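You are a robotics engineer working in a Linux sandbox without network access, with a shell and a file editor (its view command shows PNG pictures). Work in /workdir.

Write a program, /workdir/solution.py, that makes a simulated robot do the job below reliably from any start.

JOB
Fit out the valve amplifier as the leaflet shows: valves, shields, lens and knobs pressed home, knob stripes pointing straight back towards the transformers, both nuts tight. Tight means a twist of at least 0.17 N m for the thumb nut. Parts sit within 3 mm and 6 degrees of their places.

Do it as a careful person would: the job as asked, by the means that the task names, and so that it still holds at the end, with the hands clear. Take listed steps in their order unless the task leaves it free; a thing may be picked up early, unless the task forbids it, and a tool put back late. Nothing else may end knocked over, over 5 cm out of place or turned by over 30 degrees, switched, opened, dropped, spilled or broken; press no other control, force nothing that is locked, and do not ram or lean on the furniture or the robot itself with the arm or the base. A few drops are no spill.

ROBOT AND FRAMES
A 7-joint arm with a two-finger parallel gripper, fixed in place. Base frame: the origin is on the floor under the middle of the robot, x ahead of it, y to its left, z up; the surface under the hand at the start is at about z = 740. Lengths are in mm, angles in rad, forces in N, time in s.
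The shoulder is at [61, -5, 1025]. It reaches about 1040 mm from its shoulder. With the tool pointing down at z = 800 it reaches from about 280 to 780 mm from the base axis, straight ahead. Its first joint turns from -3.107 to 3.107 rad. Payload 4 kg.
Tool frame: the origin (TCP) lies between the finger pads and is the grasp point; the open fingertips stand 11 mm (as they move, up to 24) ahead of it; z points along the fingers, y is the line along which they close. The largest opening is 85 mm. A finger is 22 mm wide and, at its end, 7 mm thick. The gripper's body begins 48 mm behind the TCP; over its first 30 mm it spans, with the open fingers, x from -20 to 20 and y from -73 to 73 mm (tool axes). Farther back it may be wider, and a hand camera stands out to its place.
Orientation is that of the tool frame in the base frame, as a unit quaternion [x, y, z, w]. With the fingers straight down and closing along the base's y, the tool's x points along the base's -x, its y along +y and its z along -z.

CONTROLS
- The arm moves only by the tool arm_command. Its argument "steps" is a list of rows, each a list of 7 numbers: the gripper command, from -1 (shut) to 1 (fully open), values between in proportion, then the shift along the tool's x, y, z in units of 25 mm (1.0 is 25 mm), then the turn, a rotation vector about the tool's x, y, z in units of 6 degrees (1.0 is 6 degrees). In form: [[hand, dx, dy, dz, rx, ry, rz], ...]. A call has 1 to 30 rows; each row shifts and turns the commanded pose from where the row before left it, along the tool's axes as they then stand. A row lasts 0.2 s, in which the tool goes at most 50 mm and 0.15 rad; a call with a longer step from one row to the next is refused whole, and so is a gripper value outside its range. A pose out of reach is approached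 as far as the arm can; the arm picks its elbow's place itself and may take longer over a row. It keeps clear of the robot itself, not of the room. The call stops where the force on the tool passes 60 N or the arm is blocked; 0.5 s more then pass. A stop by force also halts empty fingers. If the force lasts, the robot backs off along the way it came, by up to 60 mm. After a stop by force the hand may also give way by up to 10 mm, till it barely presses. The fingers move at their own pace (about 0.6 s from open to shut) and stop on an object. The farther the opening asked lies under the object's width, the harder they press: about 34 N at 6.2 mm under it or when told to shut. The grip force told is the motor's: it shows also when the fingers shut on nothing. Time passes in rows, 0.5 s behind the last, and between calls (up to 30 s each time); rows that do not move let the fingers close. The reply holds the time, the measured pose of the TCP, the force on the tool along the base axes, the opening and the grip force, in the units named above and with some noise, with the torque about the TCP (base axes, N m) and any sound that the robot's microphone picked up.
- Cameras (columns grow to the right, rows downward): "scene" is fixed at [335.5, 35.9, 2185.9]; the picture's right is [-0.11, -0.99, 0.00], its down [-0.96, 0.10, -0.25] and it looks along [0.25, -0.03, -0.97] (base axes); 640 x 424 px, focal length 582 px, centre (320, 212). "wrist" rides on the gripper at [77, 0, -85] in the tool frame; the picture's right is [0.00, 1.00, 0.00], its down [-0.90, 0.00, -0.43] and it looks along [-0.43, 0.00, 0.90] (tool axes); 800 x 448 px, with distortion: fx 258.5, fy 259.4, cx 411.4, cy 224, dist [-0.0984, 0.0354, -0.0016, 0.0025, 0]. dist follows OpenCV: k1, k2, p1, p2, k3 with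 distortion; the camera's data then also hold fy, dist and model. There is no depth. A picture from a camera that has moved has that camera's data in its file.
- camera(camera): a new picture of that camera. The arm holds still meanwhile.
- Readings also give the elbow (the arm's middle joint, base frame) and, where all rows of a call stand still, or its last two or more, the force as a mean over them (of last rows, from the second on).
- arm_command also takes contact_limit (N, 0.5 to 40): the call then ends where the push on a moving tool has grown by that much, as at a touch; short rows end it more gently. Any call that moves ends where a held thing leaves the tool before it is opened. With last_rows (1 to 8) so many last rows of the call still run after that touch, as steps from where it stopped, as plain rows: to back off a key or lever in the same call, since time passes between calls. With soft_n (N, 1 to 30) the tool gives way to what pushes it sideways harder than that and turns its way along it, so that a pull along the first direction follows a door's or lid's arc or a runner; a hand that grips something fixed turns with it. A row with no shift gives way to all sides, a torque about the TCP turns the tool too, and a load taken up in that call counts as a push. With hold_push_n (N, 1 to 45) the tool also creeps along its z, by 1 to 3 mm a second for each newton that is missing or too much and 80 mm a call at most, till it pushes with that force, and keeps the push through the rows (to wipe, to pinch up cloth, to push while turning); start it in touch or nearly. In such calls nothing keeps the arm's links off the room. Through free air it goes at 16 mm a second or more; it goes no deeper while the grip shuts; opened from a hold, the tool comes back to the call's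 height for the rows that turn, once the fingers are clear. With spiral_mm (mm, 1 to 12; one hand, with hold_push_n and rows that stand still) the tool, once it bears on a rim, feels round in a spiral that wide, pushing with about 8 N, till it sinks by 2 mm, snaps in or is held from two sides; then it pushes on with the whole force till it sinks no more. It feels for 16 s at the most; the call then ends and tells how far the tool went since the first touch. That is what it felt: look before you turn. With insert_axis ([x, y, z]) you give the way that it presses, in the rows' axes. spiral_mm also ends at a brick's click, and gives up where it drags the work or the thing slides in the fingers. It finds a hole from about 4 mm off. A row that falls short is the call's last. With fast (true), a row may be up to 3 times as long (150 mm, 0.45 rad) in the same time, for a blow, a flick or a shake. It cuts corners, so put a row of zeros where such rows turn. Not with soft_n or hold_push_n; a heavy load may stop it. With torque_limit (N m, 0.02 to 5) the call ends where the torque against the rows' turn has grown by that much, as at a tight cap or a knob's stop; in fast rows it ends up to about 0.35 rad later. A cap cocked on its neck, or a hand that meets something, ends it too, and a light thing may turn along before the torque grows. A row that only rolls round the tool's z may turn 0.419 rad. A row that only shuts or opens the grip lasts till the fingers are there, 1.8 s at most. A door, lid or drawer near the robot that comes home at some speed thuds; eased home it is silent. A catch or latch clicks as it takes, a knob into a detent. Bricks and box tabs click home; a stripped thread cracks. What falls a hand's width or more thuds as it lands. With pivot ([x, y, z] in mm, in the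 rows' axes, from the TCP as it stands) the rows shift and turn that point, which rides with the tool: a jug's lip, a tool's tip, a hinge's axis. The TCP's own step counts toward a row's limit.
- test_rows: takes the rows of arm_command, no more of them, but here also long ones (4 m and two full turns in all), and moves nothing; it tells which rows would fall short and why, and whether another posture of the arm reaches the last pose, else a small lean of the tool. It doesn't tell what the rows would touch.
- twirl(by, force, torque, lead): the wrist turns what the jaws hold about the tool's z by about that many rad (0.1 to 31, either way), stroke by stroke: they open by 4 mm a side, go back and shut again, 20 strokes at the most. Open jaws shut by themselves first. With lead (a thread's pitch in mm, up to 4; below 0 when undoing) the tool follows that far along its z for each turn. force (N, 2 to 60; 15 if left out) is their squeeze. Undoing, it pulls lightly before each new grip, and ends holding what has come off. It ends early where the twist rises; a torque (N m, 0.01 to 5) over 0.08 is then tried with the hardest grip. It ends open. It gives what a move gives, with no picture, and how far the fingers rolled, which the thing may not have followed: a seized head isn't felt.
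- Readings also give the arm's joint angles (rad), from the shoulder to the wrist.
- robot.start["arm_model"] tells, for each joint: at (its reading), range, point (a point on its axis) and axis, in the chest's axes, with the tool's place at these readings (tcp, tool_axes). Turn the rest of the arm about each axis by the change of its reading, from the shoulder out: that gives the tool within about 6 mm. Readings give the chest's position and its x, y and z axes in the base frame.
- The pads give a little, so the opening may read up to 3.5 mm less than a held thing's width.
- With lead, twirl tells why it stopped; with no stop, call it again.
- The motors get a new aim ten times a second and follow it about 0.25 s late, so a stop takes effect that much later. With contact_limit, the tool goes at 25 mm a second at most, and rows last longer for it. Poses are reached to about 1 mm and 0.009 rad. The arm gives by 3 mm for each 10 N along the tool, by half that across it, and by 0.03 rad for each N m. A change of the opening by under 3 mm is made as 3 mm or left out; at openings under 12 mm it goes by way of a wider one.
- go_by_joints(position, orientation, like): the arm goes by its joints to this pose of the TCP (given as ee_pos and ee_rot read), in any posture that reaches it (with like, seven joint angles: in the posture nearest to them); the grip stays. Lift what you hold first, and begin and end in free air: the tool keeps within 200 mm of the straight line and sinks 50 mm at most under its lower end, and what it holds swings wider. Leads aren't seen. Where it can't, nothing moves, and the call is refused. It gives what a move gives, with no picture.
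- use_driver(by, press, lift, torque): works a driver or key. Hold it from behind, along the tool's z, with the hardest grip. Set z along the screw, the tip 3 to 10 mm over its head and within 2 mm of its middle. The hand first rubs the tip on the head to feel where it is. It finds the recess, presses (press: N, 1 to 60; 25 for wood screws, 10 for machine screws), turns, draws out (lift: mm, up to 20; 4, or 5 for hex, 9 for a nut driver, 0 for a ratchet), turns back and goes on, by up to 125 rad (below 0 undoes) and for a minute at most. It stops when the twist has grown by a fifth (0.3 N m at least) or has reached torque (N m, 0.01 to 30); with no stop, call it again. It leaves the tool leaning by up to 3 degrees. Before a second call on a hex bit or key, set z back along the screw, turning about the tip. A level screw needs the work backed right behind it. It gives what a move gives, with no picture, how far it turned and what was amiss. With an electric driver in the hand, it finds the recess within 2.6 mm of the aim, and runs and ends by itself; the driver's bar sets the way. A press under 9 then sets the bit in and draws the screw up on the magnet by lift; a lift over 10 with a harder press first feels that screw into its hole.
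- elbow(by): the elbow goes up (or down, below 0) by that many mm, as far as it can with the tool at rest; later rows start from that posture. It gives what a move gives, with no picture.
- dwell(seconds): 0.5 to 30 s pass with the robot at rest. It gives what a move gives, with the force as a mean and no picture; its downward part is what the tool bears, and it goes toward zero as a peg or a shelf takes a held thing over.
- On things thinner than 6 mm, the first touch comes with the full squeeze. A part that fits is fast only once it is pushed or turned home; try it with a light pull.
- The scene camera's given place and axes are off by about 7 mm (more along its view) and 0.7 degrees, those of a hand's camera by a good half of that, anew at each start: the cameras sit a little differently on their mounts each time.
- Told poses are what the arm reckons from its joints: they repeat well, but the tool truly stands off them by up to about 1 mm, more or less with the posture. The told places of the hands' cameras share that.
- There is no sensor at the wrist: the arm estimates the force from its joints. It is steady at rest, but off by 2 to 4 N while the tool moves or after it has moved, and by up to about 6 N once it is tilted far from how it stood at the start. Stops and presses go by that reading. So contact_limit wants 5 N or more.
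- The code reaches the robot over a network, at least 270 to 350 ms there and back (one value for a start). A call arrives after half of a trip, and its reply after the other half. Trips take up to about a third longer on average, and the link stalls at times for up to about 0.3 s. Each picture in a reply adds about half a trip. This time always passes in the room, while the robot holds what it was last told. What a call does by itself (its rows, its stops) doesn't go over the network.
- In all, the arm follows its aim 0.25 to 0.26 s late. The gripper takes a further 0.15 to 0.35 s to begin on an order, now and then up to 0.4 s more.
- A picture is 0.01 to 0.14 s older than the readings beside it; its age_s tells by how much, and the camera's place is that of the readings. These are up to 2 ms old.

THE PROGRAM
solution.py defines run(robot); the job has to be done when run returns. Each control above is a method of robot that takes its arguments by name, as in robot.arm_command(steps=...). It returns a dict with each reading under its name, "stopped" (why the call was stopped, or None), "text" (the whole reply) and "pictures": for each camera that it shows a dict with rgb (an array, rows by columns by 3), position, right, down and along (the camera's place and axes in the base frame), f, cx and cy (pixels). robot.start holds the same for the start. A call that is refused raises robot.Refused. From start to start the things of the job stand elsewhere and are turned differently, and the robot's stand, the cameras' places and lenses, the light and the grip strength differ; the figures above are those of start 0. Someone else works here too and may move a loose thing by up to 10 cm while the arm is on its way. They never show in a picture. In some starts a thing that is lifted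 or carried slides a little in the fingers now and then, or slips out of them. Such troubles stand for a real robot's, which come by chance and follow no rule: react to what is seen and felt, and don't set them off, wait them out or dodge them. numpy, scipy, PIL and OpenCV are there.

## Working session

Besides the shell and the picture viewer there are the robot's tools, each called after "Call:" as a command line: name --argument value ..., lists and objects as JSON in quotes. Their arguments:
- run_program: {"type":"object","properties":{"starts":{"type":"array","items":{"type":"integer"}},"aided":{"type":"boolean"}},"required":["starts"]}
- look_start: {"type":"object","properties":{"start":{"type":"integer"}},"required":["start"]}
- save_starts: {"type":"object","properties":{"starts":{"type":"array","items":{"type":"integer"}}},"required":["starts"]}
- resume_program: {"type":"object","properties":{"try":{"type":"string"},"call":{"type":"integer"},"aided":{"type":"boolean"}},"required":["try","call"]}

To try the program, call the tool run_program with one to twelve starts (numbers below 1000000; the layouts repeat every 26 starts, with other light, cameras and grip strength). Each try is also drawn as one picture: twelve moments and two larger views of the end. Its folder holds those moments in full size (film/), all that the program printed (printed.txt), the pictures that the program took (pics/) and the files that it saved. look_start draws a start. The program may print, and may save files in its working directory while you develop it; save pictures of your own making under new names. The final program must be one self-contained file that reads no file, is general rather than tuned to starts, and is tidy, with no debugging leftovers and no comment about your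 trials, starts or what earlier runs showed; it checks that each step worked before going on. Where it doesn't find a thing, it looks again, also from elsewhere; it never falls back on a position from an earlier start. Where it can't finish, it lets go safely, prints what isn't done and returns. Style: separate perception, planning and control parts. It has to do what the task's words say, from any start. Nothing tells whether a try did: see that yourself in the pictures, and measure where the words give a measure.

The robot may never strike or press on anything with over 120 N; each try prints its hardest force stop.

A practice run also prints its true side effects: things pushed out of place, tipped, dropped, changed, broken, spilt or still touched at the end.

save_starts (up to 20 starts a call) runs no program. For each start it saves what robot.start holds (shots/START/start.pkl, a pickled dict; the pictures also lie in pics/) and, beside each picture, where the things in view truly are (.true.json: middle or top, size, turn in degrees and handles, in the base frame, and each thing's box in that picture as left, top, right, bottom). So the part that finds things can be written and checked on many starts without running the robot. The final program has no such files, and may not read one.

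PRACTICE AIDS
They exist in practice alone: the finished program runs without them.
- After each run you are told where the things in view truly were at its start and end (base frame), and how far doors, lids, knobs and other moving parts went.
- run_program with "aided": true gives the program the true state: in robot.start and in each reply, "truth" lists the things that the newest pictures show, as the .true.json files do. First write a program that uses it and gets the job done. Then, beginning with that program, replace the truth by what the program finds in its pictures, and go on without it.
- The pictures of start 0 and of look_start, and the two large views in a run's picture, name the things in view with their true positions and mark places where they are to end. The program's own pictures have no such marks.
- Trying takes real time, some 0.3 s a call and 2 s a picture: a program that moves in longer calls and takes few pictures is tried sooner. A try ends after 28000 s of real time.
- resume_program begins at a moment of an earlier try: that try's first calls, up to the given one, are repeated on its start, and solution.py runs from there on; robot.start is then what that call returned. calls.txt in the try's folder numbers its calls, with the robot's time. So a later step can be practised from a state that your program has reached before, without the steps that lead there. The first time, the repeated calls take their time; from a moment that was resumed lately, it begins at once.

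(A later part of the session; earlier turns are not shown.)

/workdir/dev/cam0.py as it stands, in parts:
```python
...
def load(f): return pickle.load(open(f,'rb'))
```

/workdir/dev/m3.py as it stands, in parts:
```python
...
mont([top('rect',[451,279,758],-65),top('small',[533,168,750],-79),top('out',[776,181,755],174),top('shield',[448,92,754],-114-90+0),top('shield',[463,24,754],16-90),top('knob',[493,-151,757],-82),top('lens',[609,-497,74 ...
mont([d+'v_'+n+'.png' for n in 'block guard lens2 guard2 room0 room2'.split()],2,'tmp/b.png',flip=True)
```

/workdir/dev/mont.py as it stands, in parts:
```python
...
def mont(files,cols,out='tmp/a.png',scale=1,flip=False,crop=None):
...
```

```bash
cd /workdir; cat dev/base0.py dev/kin0.py dev/x0.py dev/cam0.py dev/e9.py
```

```text
import numpy as np, cv2, pickle, math, time
from scipy.spatial.transform import Rotation as Rot

def unit(v):
    v=np.asarray(v,float); return v/np.linalg.norm(v)
def frame(z, x):
    z=unit(z); x=unit(np.asarray(x,float)-np.dot(x,z)*z); return np.column_stack([x,np.cross(z,x),z])
def Rz(a): return Rot.from_euler('z',a,degrees=True).as_matrix()
def down(yaw=0, pitch=0):
    """tool down; camera behind; yaw about base z; pitch tips the fingers away from the camera side"""
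    return Rz(yaw)@Rot.from_euler('y',-pitch,degrees=True).as_matrix()@np.diag([-1.,1,-1])
CAM_P=np.array([77.,0,-85]); CAM_A=unit([-0.43,0,0.9027])
class Arm:
    def __init__(s,robot):
        s.r=robot; s.g=1.0; s.take(robot.start); s.n=0; s.log=[]
    def take(s,r):
        s.last=r; s.p=np.array(r['ee_pos'],float); s.R=Rot.from_quat(r['ee_rot']).as_matrix(); s.q=np.array(r['joint angles']); return r
    def rows(s,p,R,step=45,turn=0.14,p0=None,R0=None):
        p0=s.p if p0 is None else p0; R0=s.R if R0 is None else R0
        rv=Rot.from_matrix(R0.T@R).as_rotvec(); d=np.asarray(p,float)-p0
        n=max(1,int(math.ceil(max(np.linalg.norm(d)/step,np.linalg.norm(rv)/turn))))
        out=[]
        for i in range(n):
            Ri=R0@Rot.from_rotvec(rv*i/n).as_matrix()
            out.append([s.g]+list(Ri.T@d/n/25)+list(np.degrees(rv/n)/6))
        return out
    def move(s,p,R=None,step=45,turn=0.14,**kw):
        R=s.R if R is None else R
        rows=s.rows(p,R,step,turn)
        for i in range(0,len(rows),30):
            r=s.take(s.r.arm_command(steps=rows[i:i+30],**kw))
            if r['stopped']: print('stopped',r['stopped'][:50]) if not kw else 0; break
        return r
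    def grip(s,g,n=1):
        s.g=g; return s.take(s.r.arm_command(steps=[[g,0,0,0,0,0,0]]*n))
    def look(s,name,cam='wrist'):
        r=s.r.camera(camera=cam); pic=r['pictures'][cam]
        pickle.dump(dict(pic=pic,p=s.p,R=s.R,q=s.q,truth=r.get('truth'),gap=s.last['finger_gap']),open(f'{name}.pkl','wb'))
        cv2.imwrite(f'v_{name}.png',pic['rgb'][:,:,::-1]); return pic
    def view(s,target,dist,R):
        return np.asarray(target,float)-R@(CAM_P+CAM_A*dist)

def skew_rot(axis, ang):
    K=np.array([[0,-axis[2],axis[1]],[axis[2],0,-axis[0]],[-axis[1],axis[0],0]])
    return np.eye(3)+np.sin(ang)[...,None,None]*K+(1-np.cos(ang))[...,None,None]*(K@K)
class Kin:
    def __init__(s,start):
        m=start['arm_model']; C=np.array(start['chest axes']).T; c=np.array(start['chest position'])
        s.at=np.array(m['at']); s.lo,s.hi=np.array(m['range']).T
        s.pt=np.array(m['point'])@C.T+c; s.ax=np.array([unit(C@a) for a in m['axis']])
        s.tcp=C@m['tcp']+c; u,_,v=np.linalg.svd(C@np.array(m['tool_axes']).T); s.R0=u@v
    def fk(s,q):
        q=np.atleast_2d(q); n=len(q); R=np.tile(np.eye(3),(n,1,1)); t=np.zeros((n,3)); P=[];A=[]
        for j in range(7):
            P.append(R@s.pt[j]+t); A.append(R@s.ax[j])
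            R=R@skew_rot(s.ax[j],q[:,j]-s.at[j]); t=P[-1]-R@s.pt[j]
        return R@s.tcp+t, R@s.R0, np.stack(P,1), np.stack(A,1)
    def ik(s,p,R,q,it=40):
        q=np.array(np.atleast_2d(q),float)
        for i in range(it):
            pp,RR,P,A=s.fk(q)
            e=np.hstack([(p-pp)/300,Rot.from_matrix(R@RR.transpose(0,2,1)).as_rotvec()])
            J=np.concatenate([np.cross(A,pp[:,None]-P)/300,A],2).transpose(0,2,1)
            dq=(J.transpose(0,2,1)@np.linalg.solve(J@J.transpose(0,2,1)+1e-3*np.eye(6),e[...,None]))[...,0]
            q+=dq*np.minimum(1,0.5/np.abs(dq).max(1,keepdims=True).clip(1e-9))
            q=(q+np.pi)%(2*np.pi)-np.pi
            q[:,[1,3,5]]=q[:,[1,3,5]].clip(s.lo[[1,3,5]]+.03,s.hi[[1,3,5]]-.03)
        return q,np.linalg.norm(e,axis=1)*300
    def solve(s,p,R):
        a=-math.atan2(p[1],p[0])*np.sign(-s.ax[0][2])
        seeds=[[a,.6,0,1.2,j5,j6,j7] for j5,j6 in((0,1.2),(1.5,1),(-1.5,1),(0,-1),(3,1)) for j7 in (-2,0,2)]
        q,e=s.ik(np.array(p,float),R,seeds)
        cost=e*10+np.abs(q[:,2])+0.2*np.abs(q[:,4])+5*np.maximum(0,np.abs(q)-2.7).sum(1)
        i=cost.argmin(); return q[i],e[i]
def goj(a,kin,p,R):
    q,e=kin.solve(p,R)
    try:
        r=a.take(a.r.go_by_joints(position=[float(v) for v in p],orientation=Rot.from_matrix(R).as_quat().tolist(),like=q.tolist()))
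    except a.r.Refused as x:
        print('refused',x,q.round(2),e); return
    if r['stopped'] or e>1: print('goj',r['stopped'],e)
    return r

np.set_printoptions(suppress=True,linewidth=200,precision=1)
Z=np.array([0,0,1.])
def hd(a): return np.array([math.cos(math.radians(a)),math.sin(math.radians(a)),0])
def gcmd(gap): return gap/85*2-1
def W(x,y,z): return np.array([675+y-.4,-60-x-.2,791.+z])
def brief(tag,r,ref=0):
    extra=[l[:230] if 'commanded pose now' not in l else 'contact' for l in r['text'].split('\n') if not l.startswith(('time_s','ee_','wrist_f','torque:','finger','grasp_f','joint','elbow','chest','mean f'))]
    print(tag,'t',r['time_s'],'p',np.array(r['ee_pos'])-ref,'F',r['wrist_force'],'T',r['torque'],'gap',r['finger_gap'],r['grasp_force'],extra)
def truth(a,name,near,tag='',cam='wrist'):
    r=a.r.camera(camera=cam); pic=r['pictures'][cam]
    if tag:
        cv2.imwrite(f'v_{tag}.png',pic['rgb'][:,:,::-1]); pickle.dump(dict(pic=pic,p=a.p,R=a.R,truth=r.get('truth')),open(tag+'.pkl','wb'))
    T=[t for t in r['truth'] if name in t['name']]
    if not T: print('  truth none'); return
    t=min(T,key=lambda t:np.linalg.norm(np.array(t['centre'])-near)); print('  truth',tag,t['centre'],'exp',np.array(near),'yaw',t['yaw'],'tilt',t['tilt'],{k:v for k,v in t.items() if k not in('name','centre','size','yaw','tilt','foot_top_z','box')}); return t
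def exact(a,p,R,n=2):
    for i in range(n):
        a.move(p,R,step=20); a.grip(a.g,2)
        if np.linalg.norm(a.p-p)<.25: break
def pick_lying(a,k,c,u,s,pitch,gap,gz=14):
    uh=unit([u[0],u[1],0]); t=math.radians(pitch)
    R=frame(-uh*math.sin(t)-Z*math.cos(t),-uh*math.cos(t)+Z*math.sin(t)); p=c+s*u-R[:,2]*gz
    goj(a,k,np.r_[(p-R[:,2]*60)[:2],960],R); a.g=gcmd(gap); a.move(p-R[:,2]*60,R); a.move(p-R[:,2]*10,R); exact(a,p,R); brief('at',a.last,p)
    r=a.grip(-1,1); brief('grip',r,p)
    return a.R.T@(c-a.p), a.R.T@u
def place_pose(ct,ut,c,az):
    zt=np.array([0,0,1.]); R=frame(Z,hd(az))@frame(ut,zt).T
    return c-R@ct,R
def push(a,n,rows=10,**kw):
    return a.take(a.r.arm_command(steps=[[a.g,0,0,0,0,0,0]]*rows,hold_push_n=n,insert_axis=list(map(float,a.R.T@-Z)),**kw))
def fit(a,k,name,ct,ut,seat,az,hover,off,force,tag,spiral=4,opening=45,R=None):
    p,R0=place_pose(ct,ut,seat,az) if R is None else (seat-R@ct,R); R=R0
    a.move(np.r_[a.p[:2],max(a.p[2],990)])
    goj(a,k,np.r_[p[:2],1010],R); a.move(p+Z*(hover+10),R); exact(a,p+Z*hover+off,R); truth(a,name,a.p+a.R@ct,tag+'h')
    r=a.move(p+off-Z*2,R,step=2,contact_limit=6); brief('touch',r,p)
    brief('spiral',push(a,force,2,spiral_mm=spiral),p); truth(a,name,a.p+a.R@ct,tag+'s')
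    brief('push',push(a,force,6),p)
    brief('open',a.grip(gcmd(opening)),p); a.move(a.p-a.R[:,2]*50); truth(a,name,seat,tag+'e')
def W(x,y,z): return np.array([AMP[0]+y,AMP[1]-x,792.+z])
def pick_top(a,k,c,R,gap,gz):
    p=c-R[:,2]*gz
    goj(a,k,np.r_[p[:2],960],R); a.g=gcmd(gap); a.move(p+Z*30,R); exact(a,p,R); brief('at',a.last,p)
    r=a.grip(-1,1); brief('grip',r,p)
    return a.R.T@(c-a.p), a.R.T@Z
import numpy as np, cv2, pickle
from scipy.spatial.transform import Rotation as Rot
class Cam:
    def __init__(s,pic,corr=np.zeros(7)):
        s.rgb=pic['rgb']; R=np.column_stack([pic['right'],pic['down'],pic['along']]); u,_,v=np.linalg.svd(R); R=u@v
        s.p=np.array(pic['position'])+R@corr[:3]; s.R=R@Rot.from_rotvec(corr[3:6]).as_matrix()
        k=1+corr[6]; s.f=np.array([pic['f'],pic.get('fy',pic['f'])])*k; s.c=np.array([pic['cx'],pic['cy']]); s.d=np.array(pic.get('dist',np.zeros(5)))
        if len(corr)>7: s.c=s.c+corr[7:9]
        if len(corr)>9: s.d=s.d+np.r_[corr[9:11],0,0,0]
    def proj(s,P):
        q=(np.asarray(P,float)-s.p)@s.R; z=np.maximum(q[...,2],1); x=q[...,0]/z; y=q[...,1]/z; r=x*x+y*y
        k1,k2,p1,p2,_=s.d; g=1+k1*r+k2*r*r
        return np.stack([x*g+2*p1*x*y+p2*(r+2*x*x),y*g+p1*(r+2*y*y)+2*p2*x*y],-1)*s.f+s.c
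    def ray(s,uv):
        K=np.array([[s.f[0],0,s.c[0]],[0,s.f[1],s.c[1]],[0,0,1]])
        n=cv2.undistortPointsIter(np.array(uv,float).reshape(-1,1,2),K,s.d,None,None,(3,50,1e-8))[:,0]
        d=np.c_[n,np.ones(len(n))]@s.R.T; return d/np.linalg.norm(d,axis=1,keepdims=True)
    def hit(s,uv,z):
        d=s.ray(uv); return s.p+d*((z-s.p[2])/d[:,2])[:,None]
    def plane(s,o,ex,ey,w,h,res):
        u,v=np.meshgrid((np.arange(w)-(w-1)/2)*res,(np.arange(h)-(h-1)/2)*res)
        m=s.proj(np.array(o)+u[...,None]*np.array(ex)+v[...,None]*np.array(ey)).astype(np.float32)
        return cv2.remap(s.rgb,m[...,0],m[...,1],cv2.INTER_CUBIC)
def load(f): return pickle.load(open(f,'rb'))
def run(robot):
    a=Arm(robot); k=Kin(robot.start)
    c=np.array([t for t in robot.start['truth'] if t['name']=='valve amplifier'][0]['centre']); b=math.degrees(math.atan2(c[1],c[0])); c[2]=792
    i=0
    for r,bs in ((400,(-36,0,36)),(570,(45,15,-15,-45)),(740,(-42,-21,0,21,42))):
        for d in bs:
            R=down(b+d+180,-25); p=hd(b+d)*r+Z*1080-R@CAM_P
            if i==0: goj(a,k,p,R)
            else: a.move(p,R)
            if a.last['stopped'] or np.linalg.norm(a.p-p)>3: brief('x',a.last,p)
            a.look(f's{i}'); i+=1
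    for d,pitch,dist in ((180,-25,255),(290,-10,260),(70,-10,260),(20,25,270)):
        R=down(b+d,pitch); p=a.view(c-hd(b)*30,dist,R); p[2]=max(p[2],945)
        goj(a,k,p,R); a.look(f's{i}'); i+=1
```

```bash
cd /workdir; cat dev/mont.py dev/m2.py; ls runs/013_start24 runs/013_start24/pics | head -60; cat runs/013_start2/printed.txt | cut -c1-300; cat runs/013_start24/calls.txt | cut -c1-160 | head -50; ls shots/0 shots/0/pics
```

```text
import sys, cv2, numpy as np
def mont(files,cols,out='tmp/a.png',scale=1,flip=False,crop=None):
    ims=[]
    for f in files:
        im=cv2.imread(f) if isinstance(f,str) else f
        if flip: im=im[::-1,::-1]
        if crop: im=im[crop[1]:crop[3],crop[0]:crop[2]]
        im=cv2.resize(np.ascontiguousarray(im),None,fx=scale,fy=scale,interpolation=cv2.INTER_CUBIC if scale>1 else cv2.INTER_AREA)
        if isinstance(f,str): cv2.putText(im,f.split('/')[-1][:-4],(3,14),0,.5,(0,255,255),1)
        ims.append(im)
    h=max(i.shape[0] for i in ims); w=max(i.shape[1] for i in ims)
    ims=[cv2.copyMakeBorder(i,0,h-i.shape[0],0,w-i.shape[1],0) for i in ims]
    while len(ims)%cols: ims.append(ims[0]*0)
    cv2.imwrite(out,np.vstack([np.hstack(ims[i:i+cols]) for i in range(0,len(ims),cols)]))
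from dev.cam0 import *
from scipy.optimize import least_squares
d='runs/006_start3/'
ids=[0,1,2,3,4,5,6,7,8,10,11,15,16,17]
D={i:load(d+f'amp{i}.pkl') for i in ids}
res=.25
def tmpl(kind):
    n=96 if kind=='ring' else 76
    yy,xx=np.mgrid[-n:n+1,-n:n+1]*res; r=np.hypot(xx,yy)
    if kind=='ring': t=np.where((r>16.8)&(r<21),0,1.); m=(r>12.5)&(r<24)
    else:
        t=np.ones_like(r)
        for k in range(-4,5):
            a=np.radians(30*k); t[np.hypot(xx-14.5*np.sin(a),yy+14.5*np.cos(a))<(1.5 if k==0 else .8)]=0
        m=(r>11.5)&(r<18)&(yy<13)
    return cv2.GaussianBlur(t.astype(np.float32),(0,0),2),m.astype(np.float32)
T={k:tmpl(k) for k in('ring','dial')}
F=[('ring',-62,12),('ring',0,12),('ring',62,12),('dial',-108,-85),('dial',-46,-85),('dial',16,-85),('dial',78,-85)]
X=np.array([[675+y,-60-x,791.] for _,x,y in F])
corr=np.load('tmp/corr3.npy'); np.set_printoptions(suppress=True,linewidth=200)
def measure(cam,k,c,s):
    t,m=T[k]; n=t.shape[0]+2*s
    im=cam.plane(c,[0,-1,0],[-1,0,0],n,n,res)[...,2 if k=='ring' else 1].astype(np.float32)
    M=np.nan_to_num(cv2.matchTemplate(im,t,cv2.TM_CCOEFF_NORMED,mask=m),posinf=0,neginf=0); _,sc,_,(u,v)=cv2.minMaxLoc(M)
    if not(0<u<2*s and 0<v<2*s): return None,0
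    du=.5*(M[v,u-1]-M[v,u+1])/(M[v,u-1]-2*M[v,u]+M[v,u+1]); dv=.5*(M[v-1,u]-M[v+1,u])/(M[v-1,u]-2*M[v,u]+M[v+1,u])
    return cam.proj(c+np.array([-(v+dv-s)*res,-(u+du-s)*res,0])),sc
for it,(s,nc) in enumerate([(12,6),(10,6),(6,6),(6,7),(6,9),(6,11),(6,6)]):
    obs=[]
    for i in ids:
        cam=Cam(D[i]['pic'],corr)
        for j,(k,_,_) in enumerate(F):
            uv,sc=measure(cam,k,X[j],s)
            if sc>(.8 if k=='ring' else .55): obs.append((i,j,uv,sc))
    def f(x):
        c=np.r_[x[:nc],np.zeros(max(0,7-nc))]; XX=x[nc:].reshape(-1,3); cams={i:Cam(D[i]['pic'],c) for i in ids}
        return np.concatenate([cams[i].proj(XX[j])-uv for i,j,uv,_ in obs])
    r=least_squares(f,np.r_[np.r_[corr,np.zeros(5)][:nc],X.ravel()],loss='soft_l1',f_scale=.5,x_scale='jac')
    corr=np.r_[r.x[:nc],np.zeros(max(0,7-nc))]; X=r.x[nc:].reshape(-1,3)
    print(len(obs),'rms',np.sqrt(np.mean(r.fun**2)).round(3),np.median(np.abs(r.fun)).round(3),corr.round(4),X[:,2].mean())
print(np.c_[-60-X[:,1],X[:,0]-675,X[:,2]].round(2))
e=r.fun.reshape(-1,2)
for i in ids: 
    k=[n for n,o in enumerate(obs) if o[0]==i]; print(i,len(k),e[k].mean(0).round(2),e[k].std(0).round(2))
np.save('tmp/corr3.npy',corr)
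runs/013_start24:
calls.txt
film
film.png
pics
printed.txt
s0.pkl
s1.pkl
s10.pkl
s11.pkl
s12.pkl
s13.pkl
s14.pkl
s15.pkl
s2.pkl
s3.pkl
s4.pkl
s5.pkl
s6.pkl
s7.pkl
s8.pkl
s9.pkl
solution.py

runs/013_start24/pics:
000_scene.json
000_scene.png
000_wrist.json
000_wrist.png
003_wrist.json
003_wrist.png
005_wrist.json
005_wrist.png
008_wrist.json
008_wrist.png
010_wrist.json
010_wrist.png
013_wrist.json
013_wrist.png
015_wrist.json
015_wrist.png
018_wrist.json
018_wrist.png
020_wrist.json
020_wrist.png
023_wrist.json
023_wrist.png
025_wrist.json
025_wrist.png
028_wrist.json
028_wrist.png
030_wrist.json
030_wrist.png
033_wrist.json
033_wrist.png
036_wrist.json
036_wrist.png
039_wrist.json
039_wrist.png
041_wrist.json
x t 27.5 p [38.7 56.7  1.5] F [0.9, -0.2, 0.7] T [0.28, 0.28, -0.04] gap 85.2 0.1 ['out of reach, approached as far as the arm can: row 6 (row 6: joint 1 at its end (1 is at the shoulder); short by 29.0 mm and 0.052 rad)']
x t 29.0 p [-96.7 162.6   2.4] F [0.2, 0.2, 1.2] T [0.23, 0.23, 0.01] gap 85.2 0.1 ['out of reach, approached as far as the arm can: row 1 (row 1: joint 1 at its end (1 is at the shoulder); short by 37.0 mm and 0.017 rad)']
1 7.5 s go_by_joints
2 7.8 s camera
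3 10.0 s arm_command
4 10.3 s camera
5 12.5 s arm_command
6 12.8 s camera
7 16.2 s arm_command
8 16.6 s camera
9 18.9 s arm_command
10 19.2 s camera
11 22.4 s arm_command
12 22.7 s camera
13 25.1 s arm_command
14 25.4 s camera
15 27.9 s arm_command
16 28.2 s camera
17 31.3 s arm_command
18 31.6 s camera
19 33.9 s arm_command
20 34.2 s camera
21 36.6 s arm_command
22 36.9 s camera
23 39.8 s arm_command
24 40.1 s camera
25 44.0 s go_by_joints
26 44.3 s camera
27 51.2 s go_by_joints
28 51.5 s camera
29 64.2 s go_by_joints
30 64.5 s camera
31 68.1 s go_by_joints
32 68.4 s camera
shots/0:
pics
start.pkl

shots/0/pics:
000_scene.json
000_scene.png
000_scene.true.json
000_wrist.json
000_wrist.png
000_wrist.true.json
```

View /workdir/start0/pics/000_scene.png

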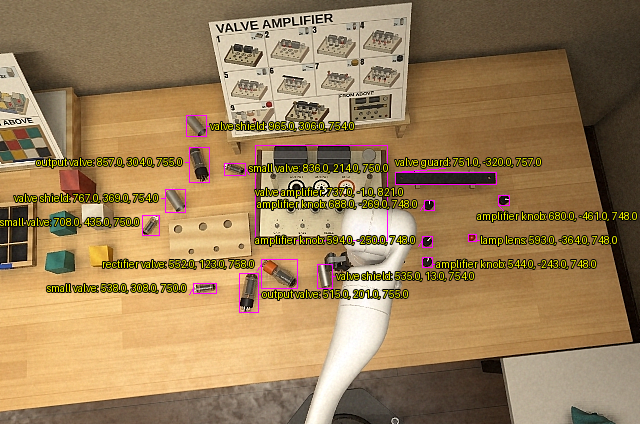

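View /workdir/start0/pics/000_wrist.png

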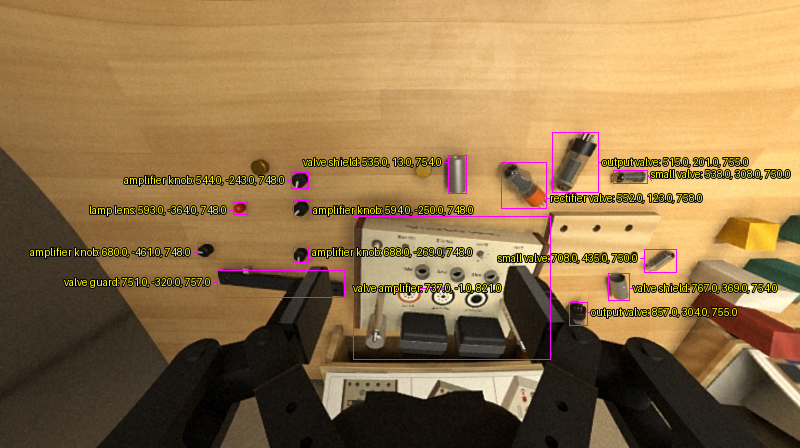

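```bash
cd /workdir; cat > tmp/v.py <<'E'
import sys; sys.path.insert(0,'.')
from dev.mont import *; import pickle
d=sys.argv[1]
ims=[pickle.load(open(f'{d}/s{i}.pkl','rb'))['pic']['rgb'][:,:,::-1].copy() for i in range(16)]
mont(ims,4,scale=.5)
E
python tmp/v.py runs/013_start24; python - <<'E'
import pickle,numpy as np
for i in range(16):
    d=pickle.load(open(f'/workdir/runs/013_start24/s{i}.pkl','rb')); print(i,d['p'],d['q'].round(2))
print(d['truth'][:3]); print({k:v for k,v in d['pic'].items() if k!='rgb'})
s=pickle.load(open('/workdir/shots/0/start.pkl','rb')); print(s.keys()); print(s['arm_model'])
E
```

```text
0 [ 190.6 -311.9  970.1] [-1.31 -0.09 -0.03  2.32 -0.23  0.5   0.43]
1 [ 337.8 -140.3  970.7] [-0.88 -0.17 -0.3   2.37 -0.26  0.51  0.38]
2 [356.6  85.2 971.4] [-0.6  -0.23 -0.71  2.37 -0.38  0.55  0.39]
3 [495.3 203.4 971.4] [-0.25  0.35 -0.9   1.95  0.63  0.61 -0.63]
4 [533.  -71.1 971. ] [-0.8   0.32 -0.8   1.96  0.47  0.56 -0.4 ]
5 [ 423.1 -325.1  971.7] [-1.27  0.3  -0.64  1.94  0.35  0.54 -0.23]
6 [ 203.8 -495.3  969.3] [-1.71  0.35 -0.49  1.85  0.23  0.56 -0.08]
7 [ 302.1 -638.   971.1] [-1.45  0.7  -0.43  1.25  0.35  0.82 -0.14]
8 [ 511.7 -487.1  969.5] [-1.11  0.67 -0.49  1.32  0.41  0.8  -0.21]
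9 [ 651.4 -269.5  970.4] [-0.75  0.65 -0.55  1.38  0.48  0.78 -0.3 ]
10 [705.8 -20.3 970.6] [-0.39  0.66 -0.62  1.4   0.57  0.79 -0.4 ]
11 [667.5 233.3 971.2] [ 0.    0.68 -0.66  1.37  0.63  0.83 -0.48]
12 [ 568.4 -235.9  944.3] [-0.46  0.43 -0.02  1.77 -0.03  0.51  0.07]
13 [ 597.8 -240.1  944.8] [-0.52  0.8  -0.06  0.98 -0.11  1.43  2.03]
14 [ 591.8 -254.1  945.9] [-0.35  0.8   0.04  0.99  0.13  1.42 -1.96]
15 [ 494.4 -243.8  945. ] [-0.71  0.34 -0.05  1.9  -0.43  0.58 -2.2 ]
[{'name': 'valve amplifier', 'centre': [625.0, -260.0, 821.0], 'size': [324.0, 224.0, 162.0], 'yaw': -90.0, 'tilt': 0, 'foot_top_z': [740.0, 902.0]}, {'name': 'valve guard', 'centre': [708.0, -596.0, 757.0], 'size': [254.0, 30.0, 6.0], 'yaw': -97.0, 'tilt': 0, 'foot_top_z': [754.0, 760.0]}, {'name': 'small valve', 'centre': [752.0, -44.0, 750.0], 'size': [20.0, 20.0, 55.0], 'yaw': 131.0, 'tilt': 90, 'foot_top_z': [740.0, 760.0]}]
{'position': array([ 389.4, -239.9,  989.2]), 'right': array([ 0.0419,  0.9991, -0.0011]), 'down': array([ 0.6379, -0.0259,  0.7697]), 'along': array([ 0.7689, -0.033 , -0.6385]), 'f': 258.5, 'cx': 411.4, 'cy': 224.0, 'fy': 259.4, 'dist': array([-0.0984,  0.0354, -0.0016,  0.0025,  0.    ]), 'model': 'radial', 'age_s': 0.026}
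dict_keys(['stopped', 'text', 'time_s', 'ee_pos', 'ee_rot', 'wrist_force', 'torque', 'finger_gap', 'grasp_force', 'joint angles', 'elbow', 'chest position', 'chest axes', 'pictures', 'arm_model'])
{'at': [0.24574, 0.36111, 0.55728, 1.39225, -0.18954, 1.44147, -2.83511], 'range': [[-3.05433, 3.05433], [-2.19911, 2.19911], [-3.05433, 3.05433], [0.03491, 2.53073], [-3.05433, 3.05433], [-2.04204, 2.04204], [-3.05433, 3.05433]], 'point': [[60.0, 0.0, -128.4], [61.3, -5.2, 0.0], [135.0, 6.7, 196.8], [208.8, 30.8, 392.4], [407.6, -25.6, 364.3], [507.8, -57.2, 350.7], [507.8, -57.0, 183.2]], 'axis': [[0.0, 0.0, 1.0], [-0.2432, 0.97, 0.0], [-0.3428, -0.086, -0.9355], [0.2734, 0.9436, -0.1869], [-0.9453, 0.2995, 0.1291], [0.302, 0.9533, -0.0001], [0.0002, 0.0001, 1.0]], 'slides': [False, False, False, False, False, False, False], 'tcp': [507.8, -57.0, 41.2], 'tool_axes': [[-1.0, 0.0003, 0.0002], [0.0003, 1.0, -0.0001], [-0.0002, -0.0001, -1.0]]}
```

View /workdir/tmp/a.png

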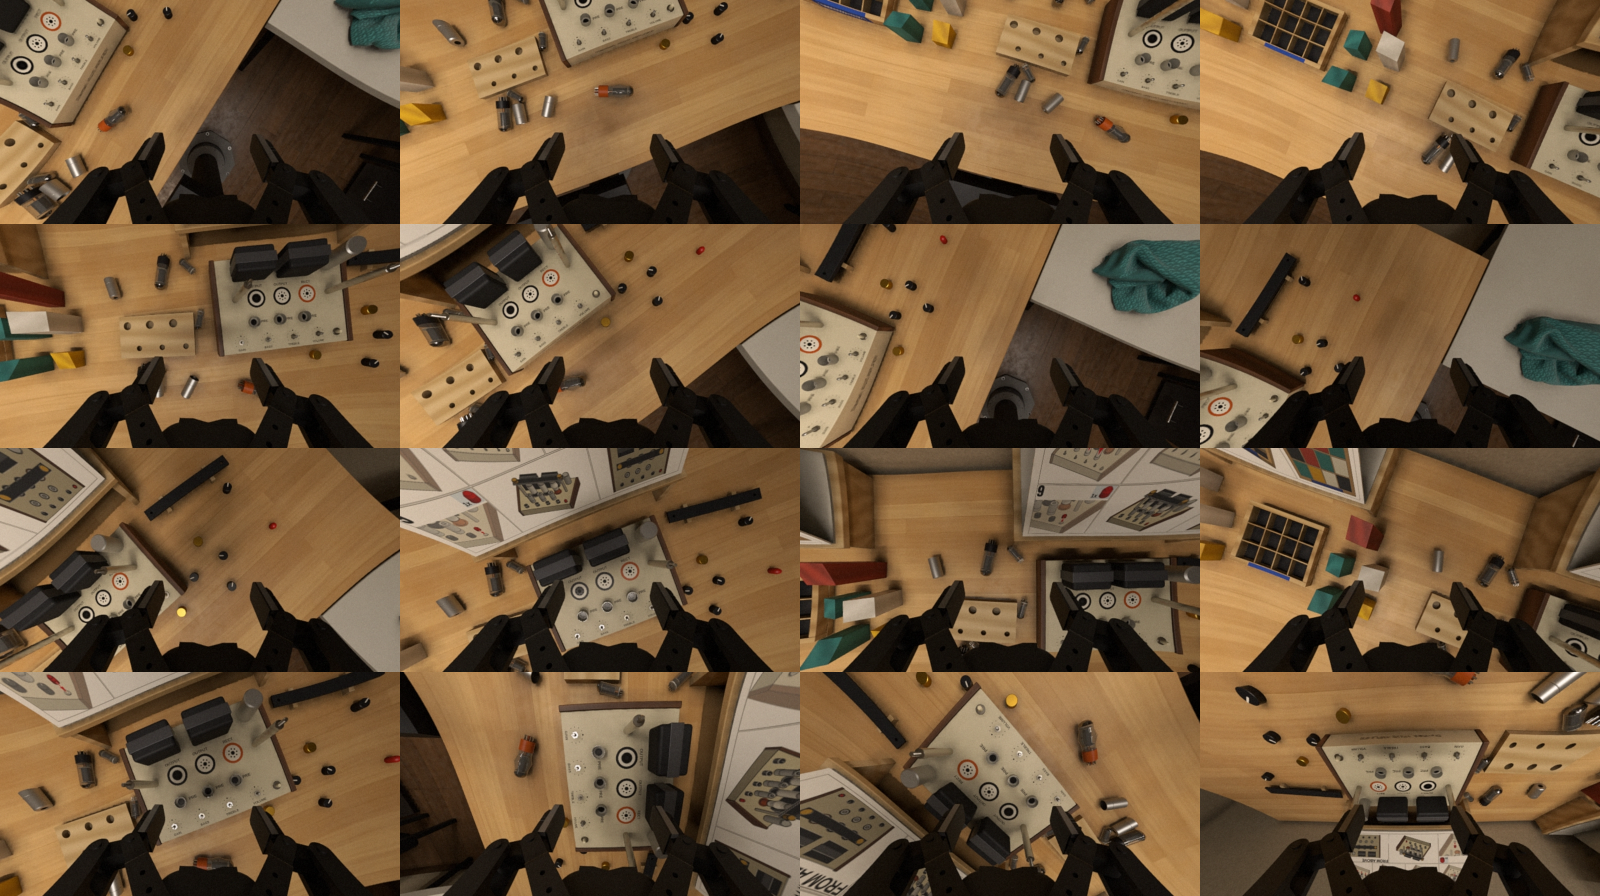

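```bash
cd /workdir; cat > tmp/v2.py <<'E'
import sys; sys.path.insert(0,'.')
from dev.mont import *; import pickle
ims=[]
for i in range(26):
    im=pickle.load(open(f'shots/{i}/start.pkl','rb'))['pictures']['scene']['rgb'][:,:,::-1].copy()
    cv2.putText(im,str(i),(5,30),0,1,(0,255,255),2); ims.append(im)
mont(ims[:12],3,out='tmp/a.png',scale=1)
mont(ims[12:],4,out='tmp/b.png',scale=.78)
E
python tmp/v2.py
```

```text
(no output)
```

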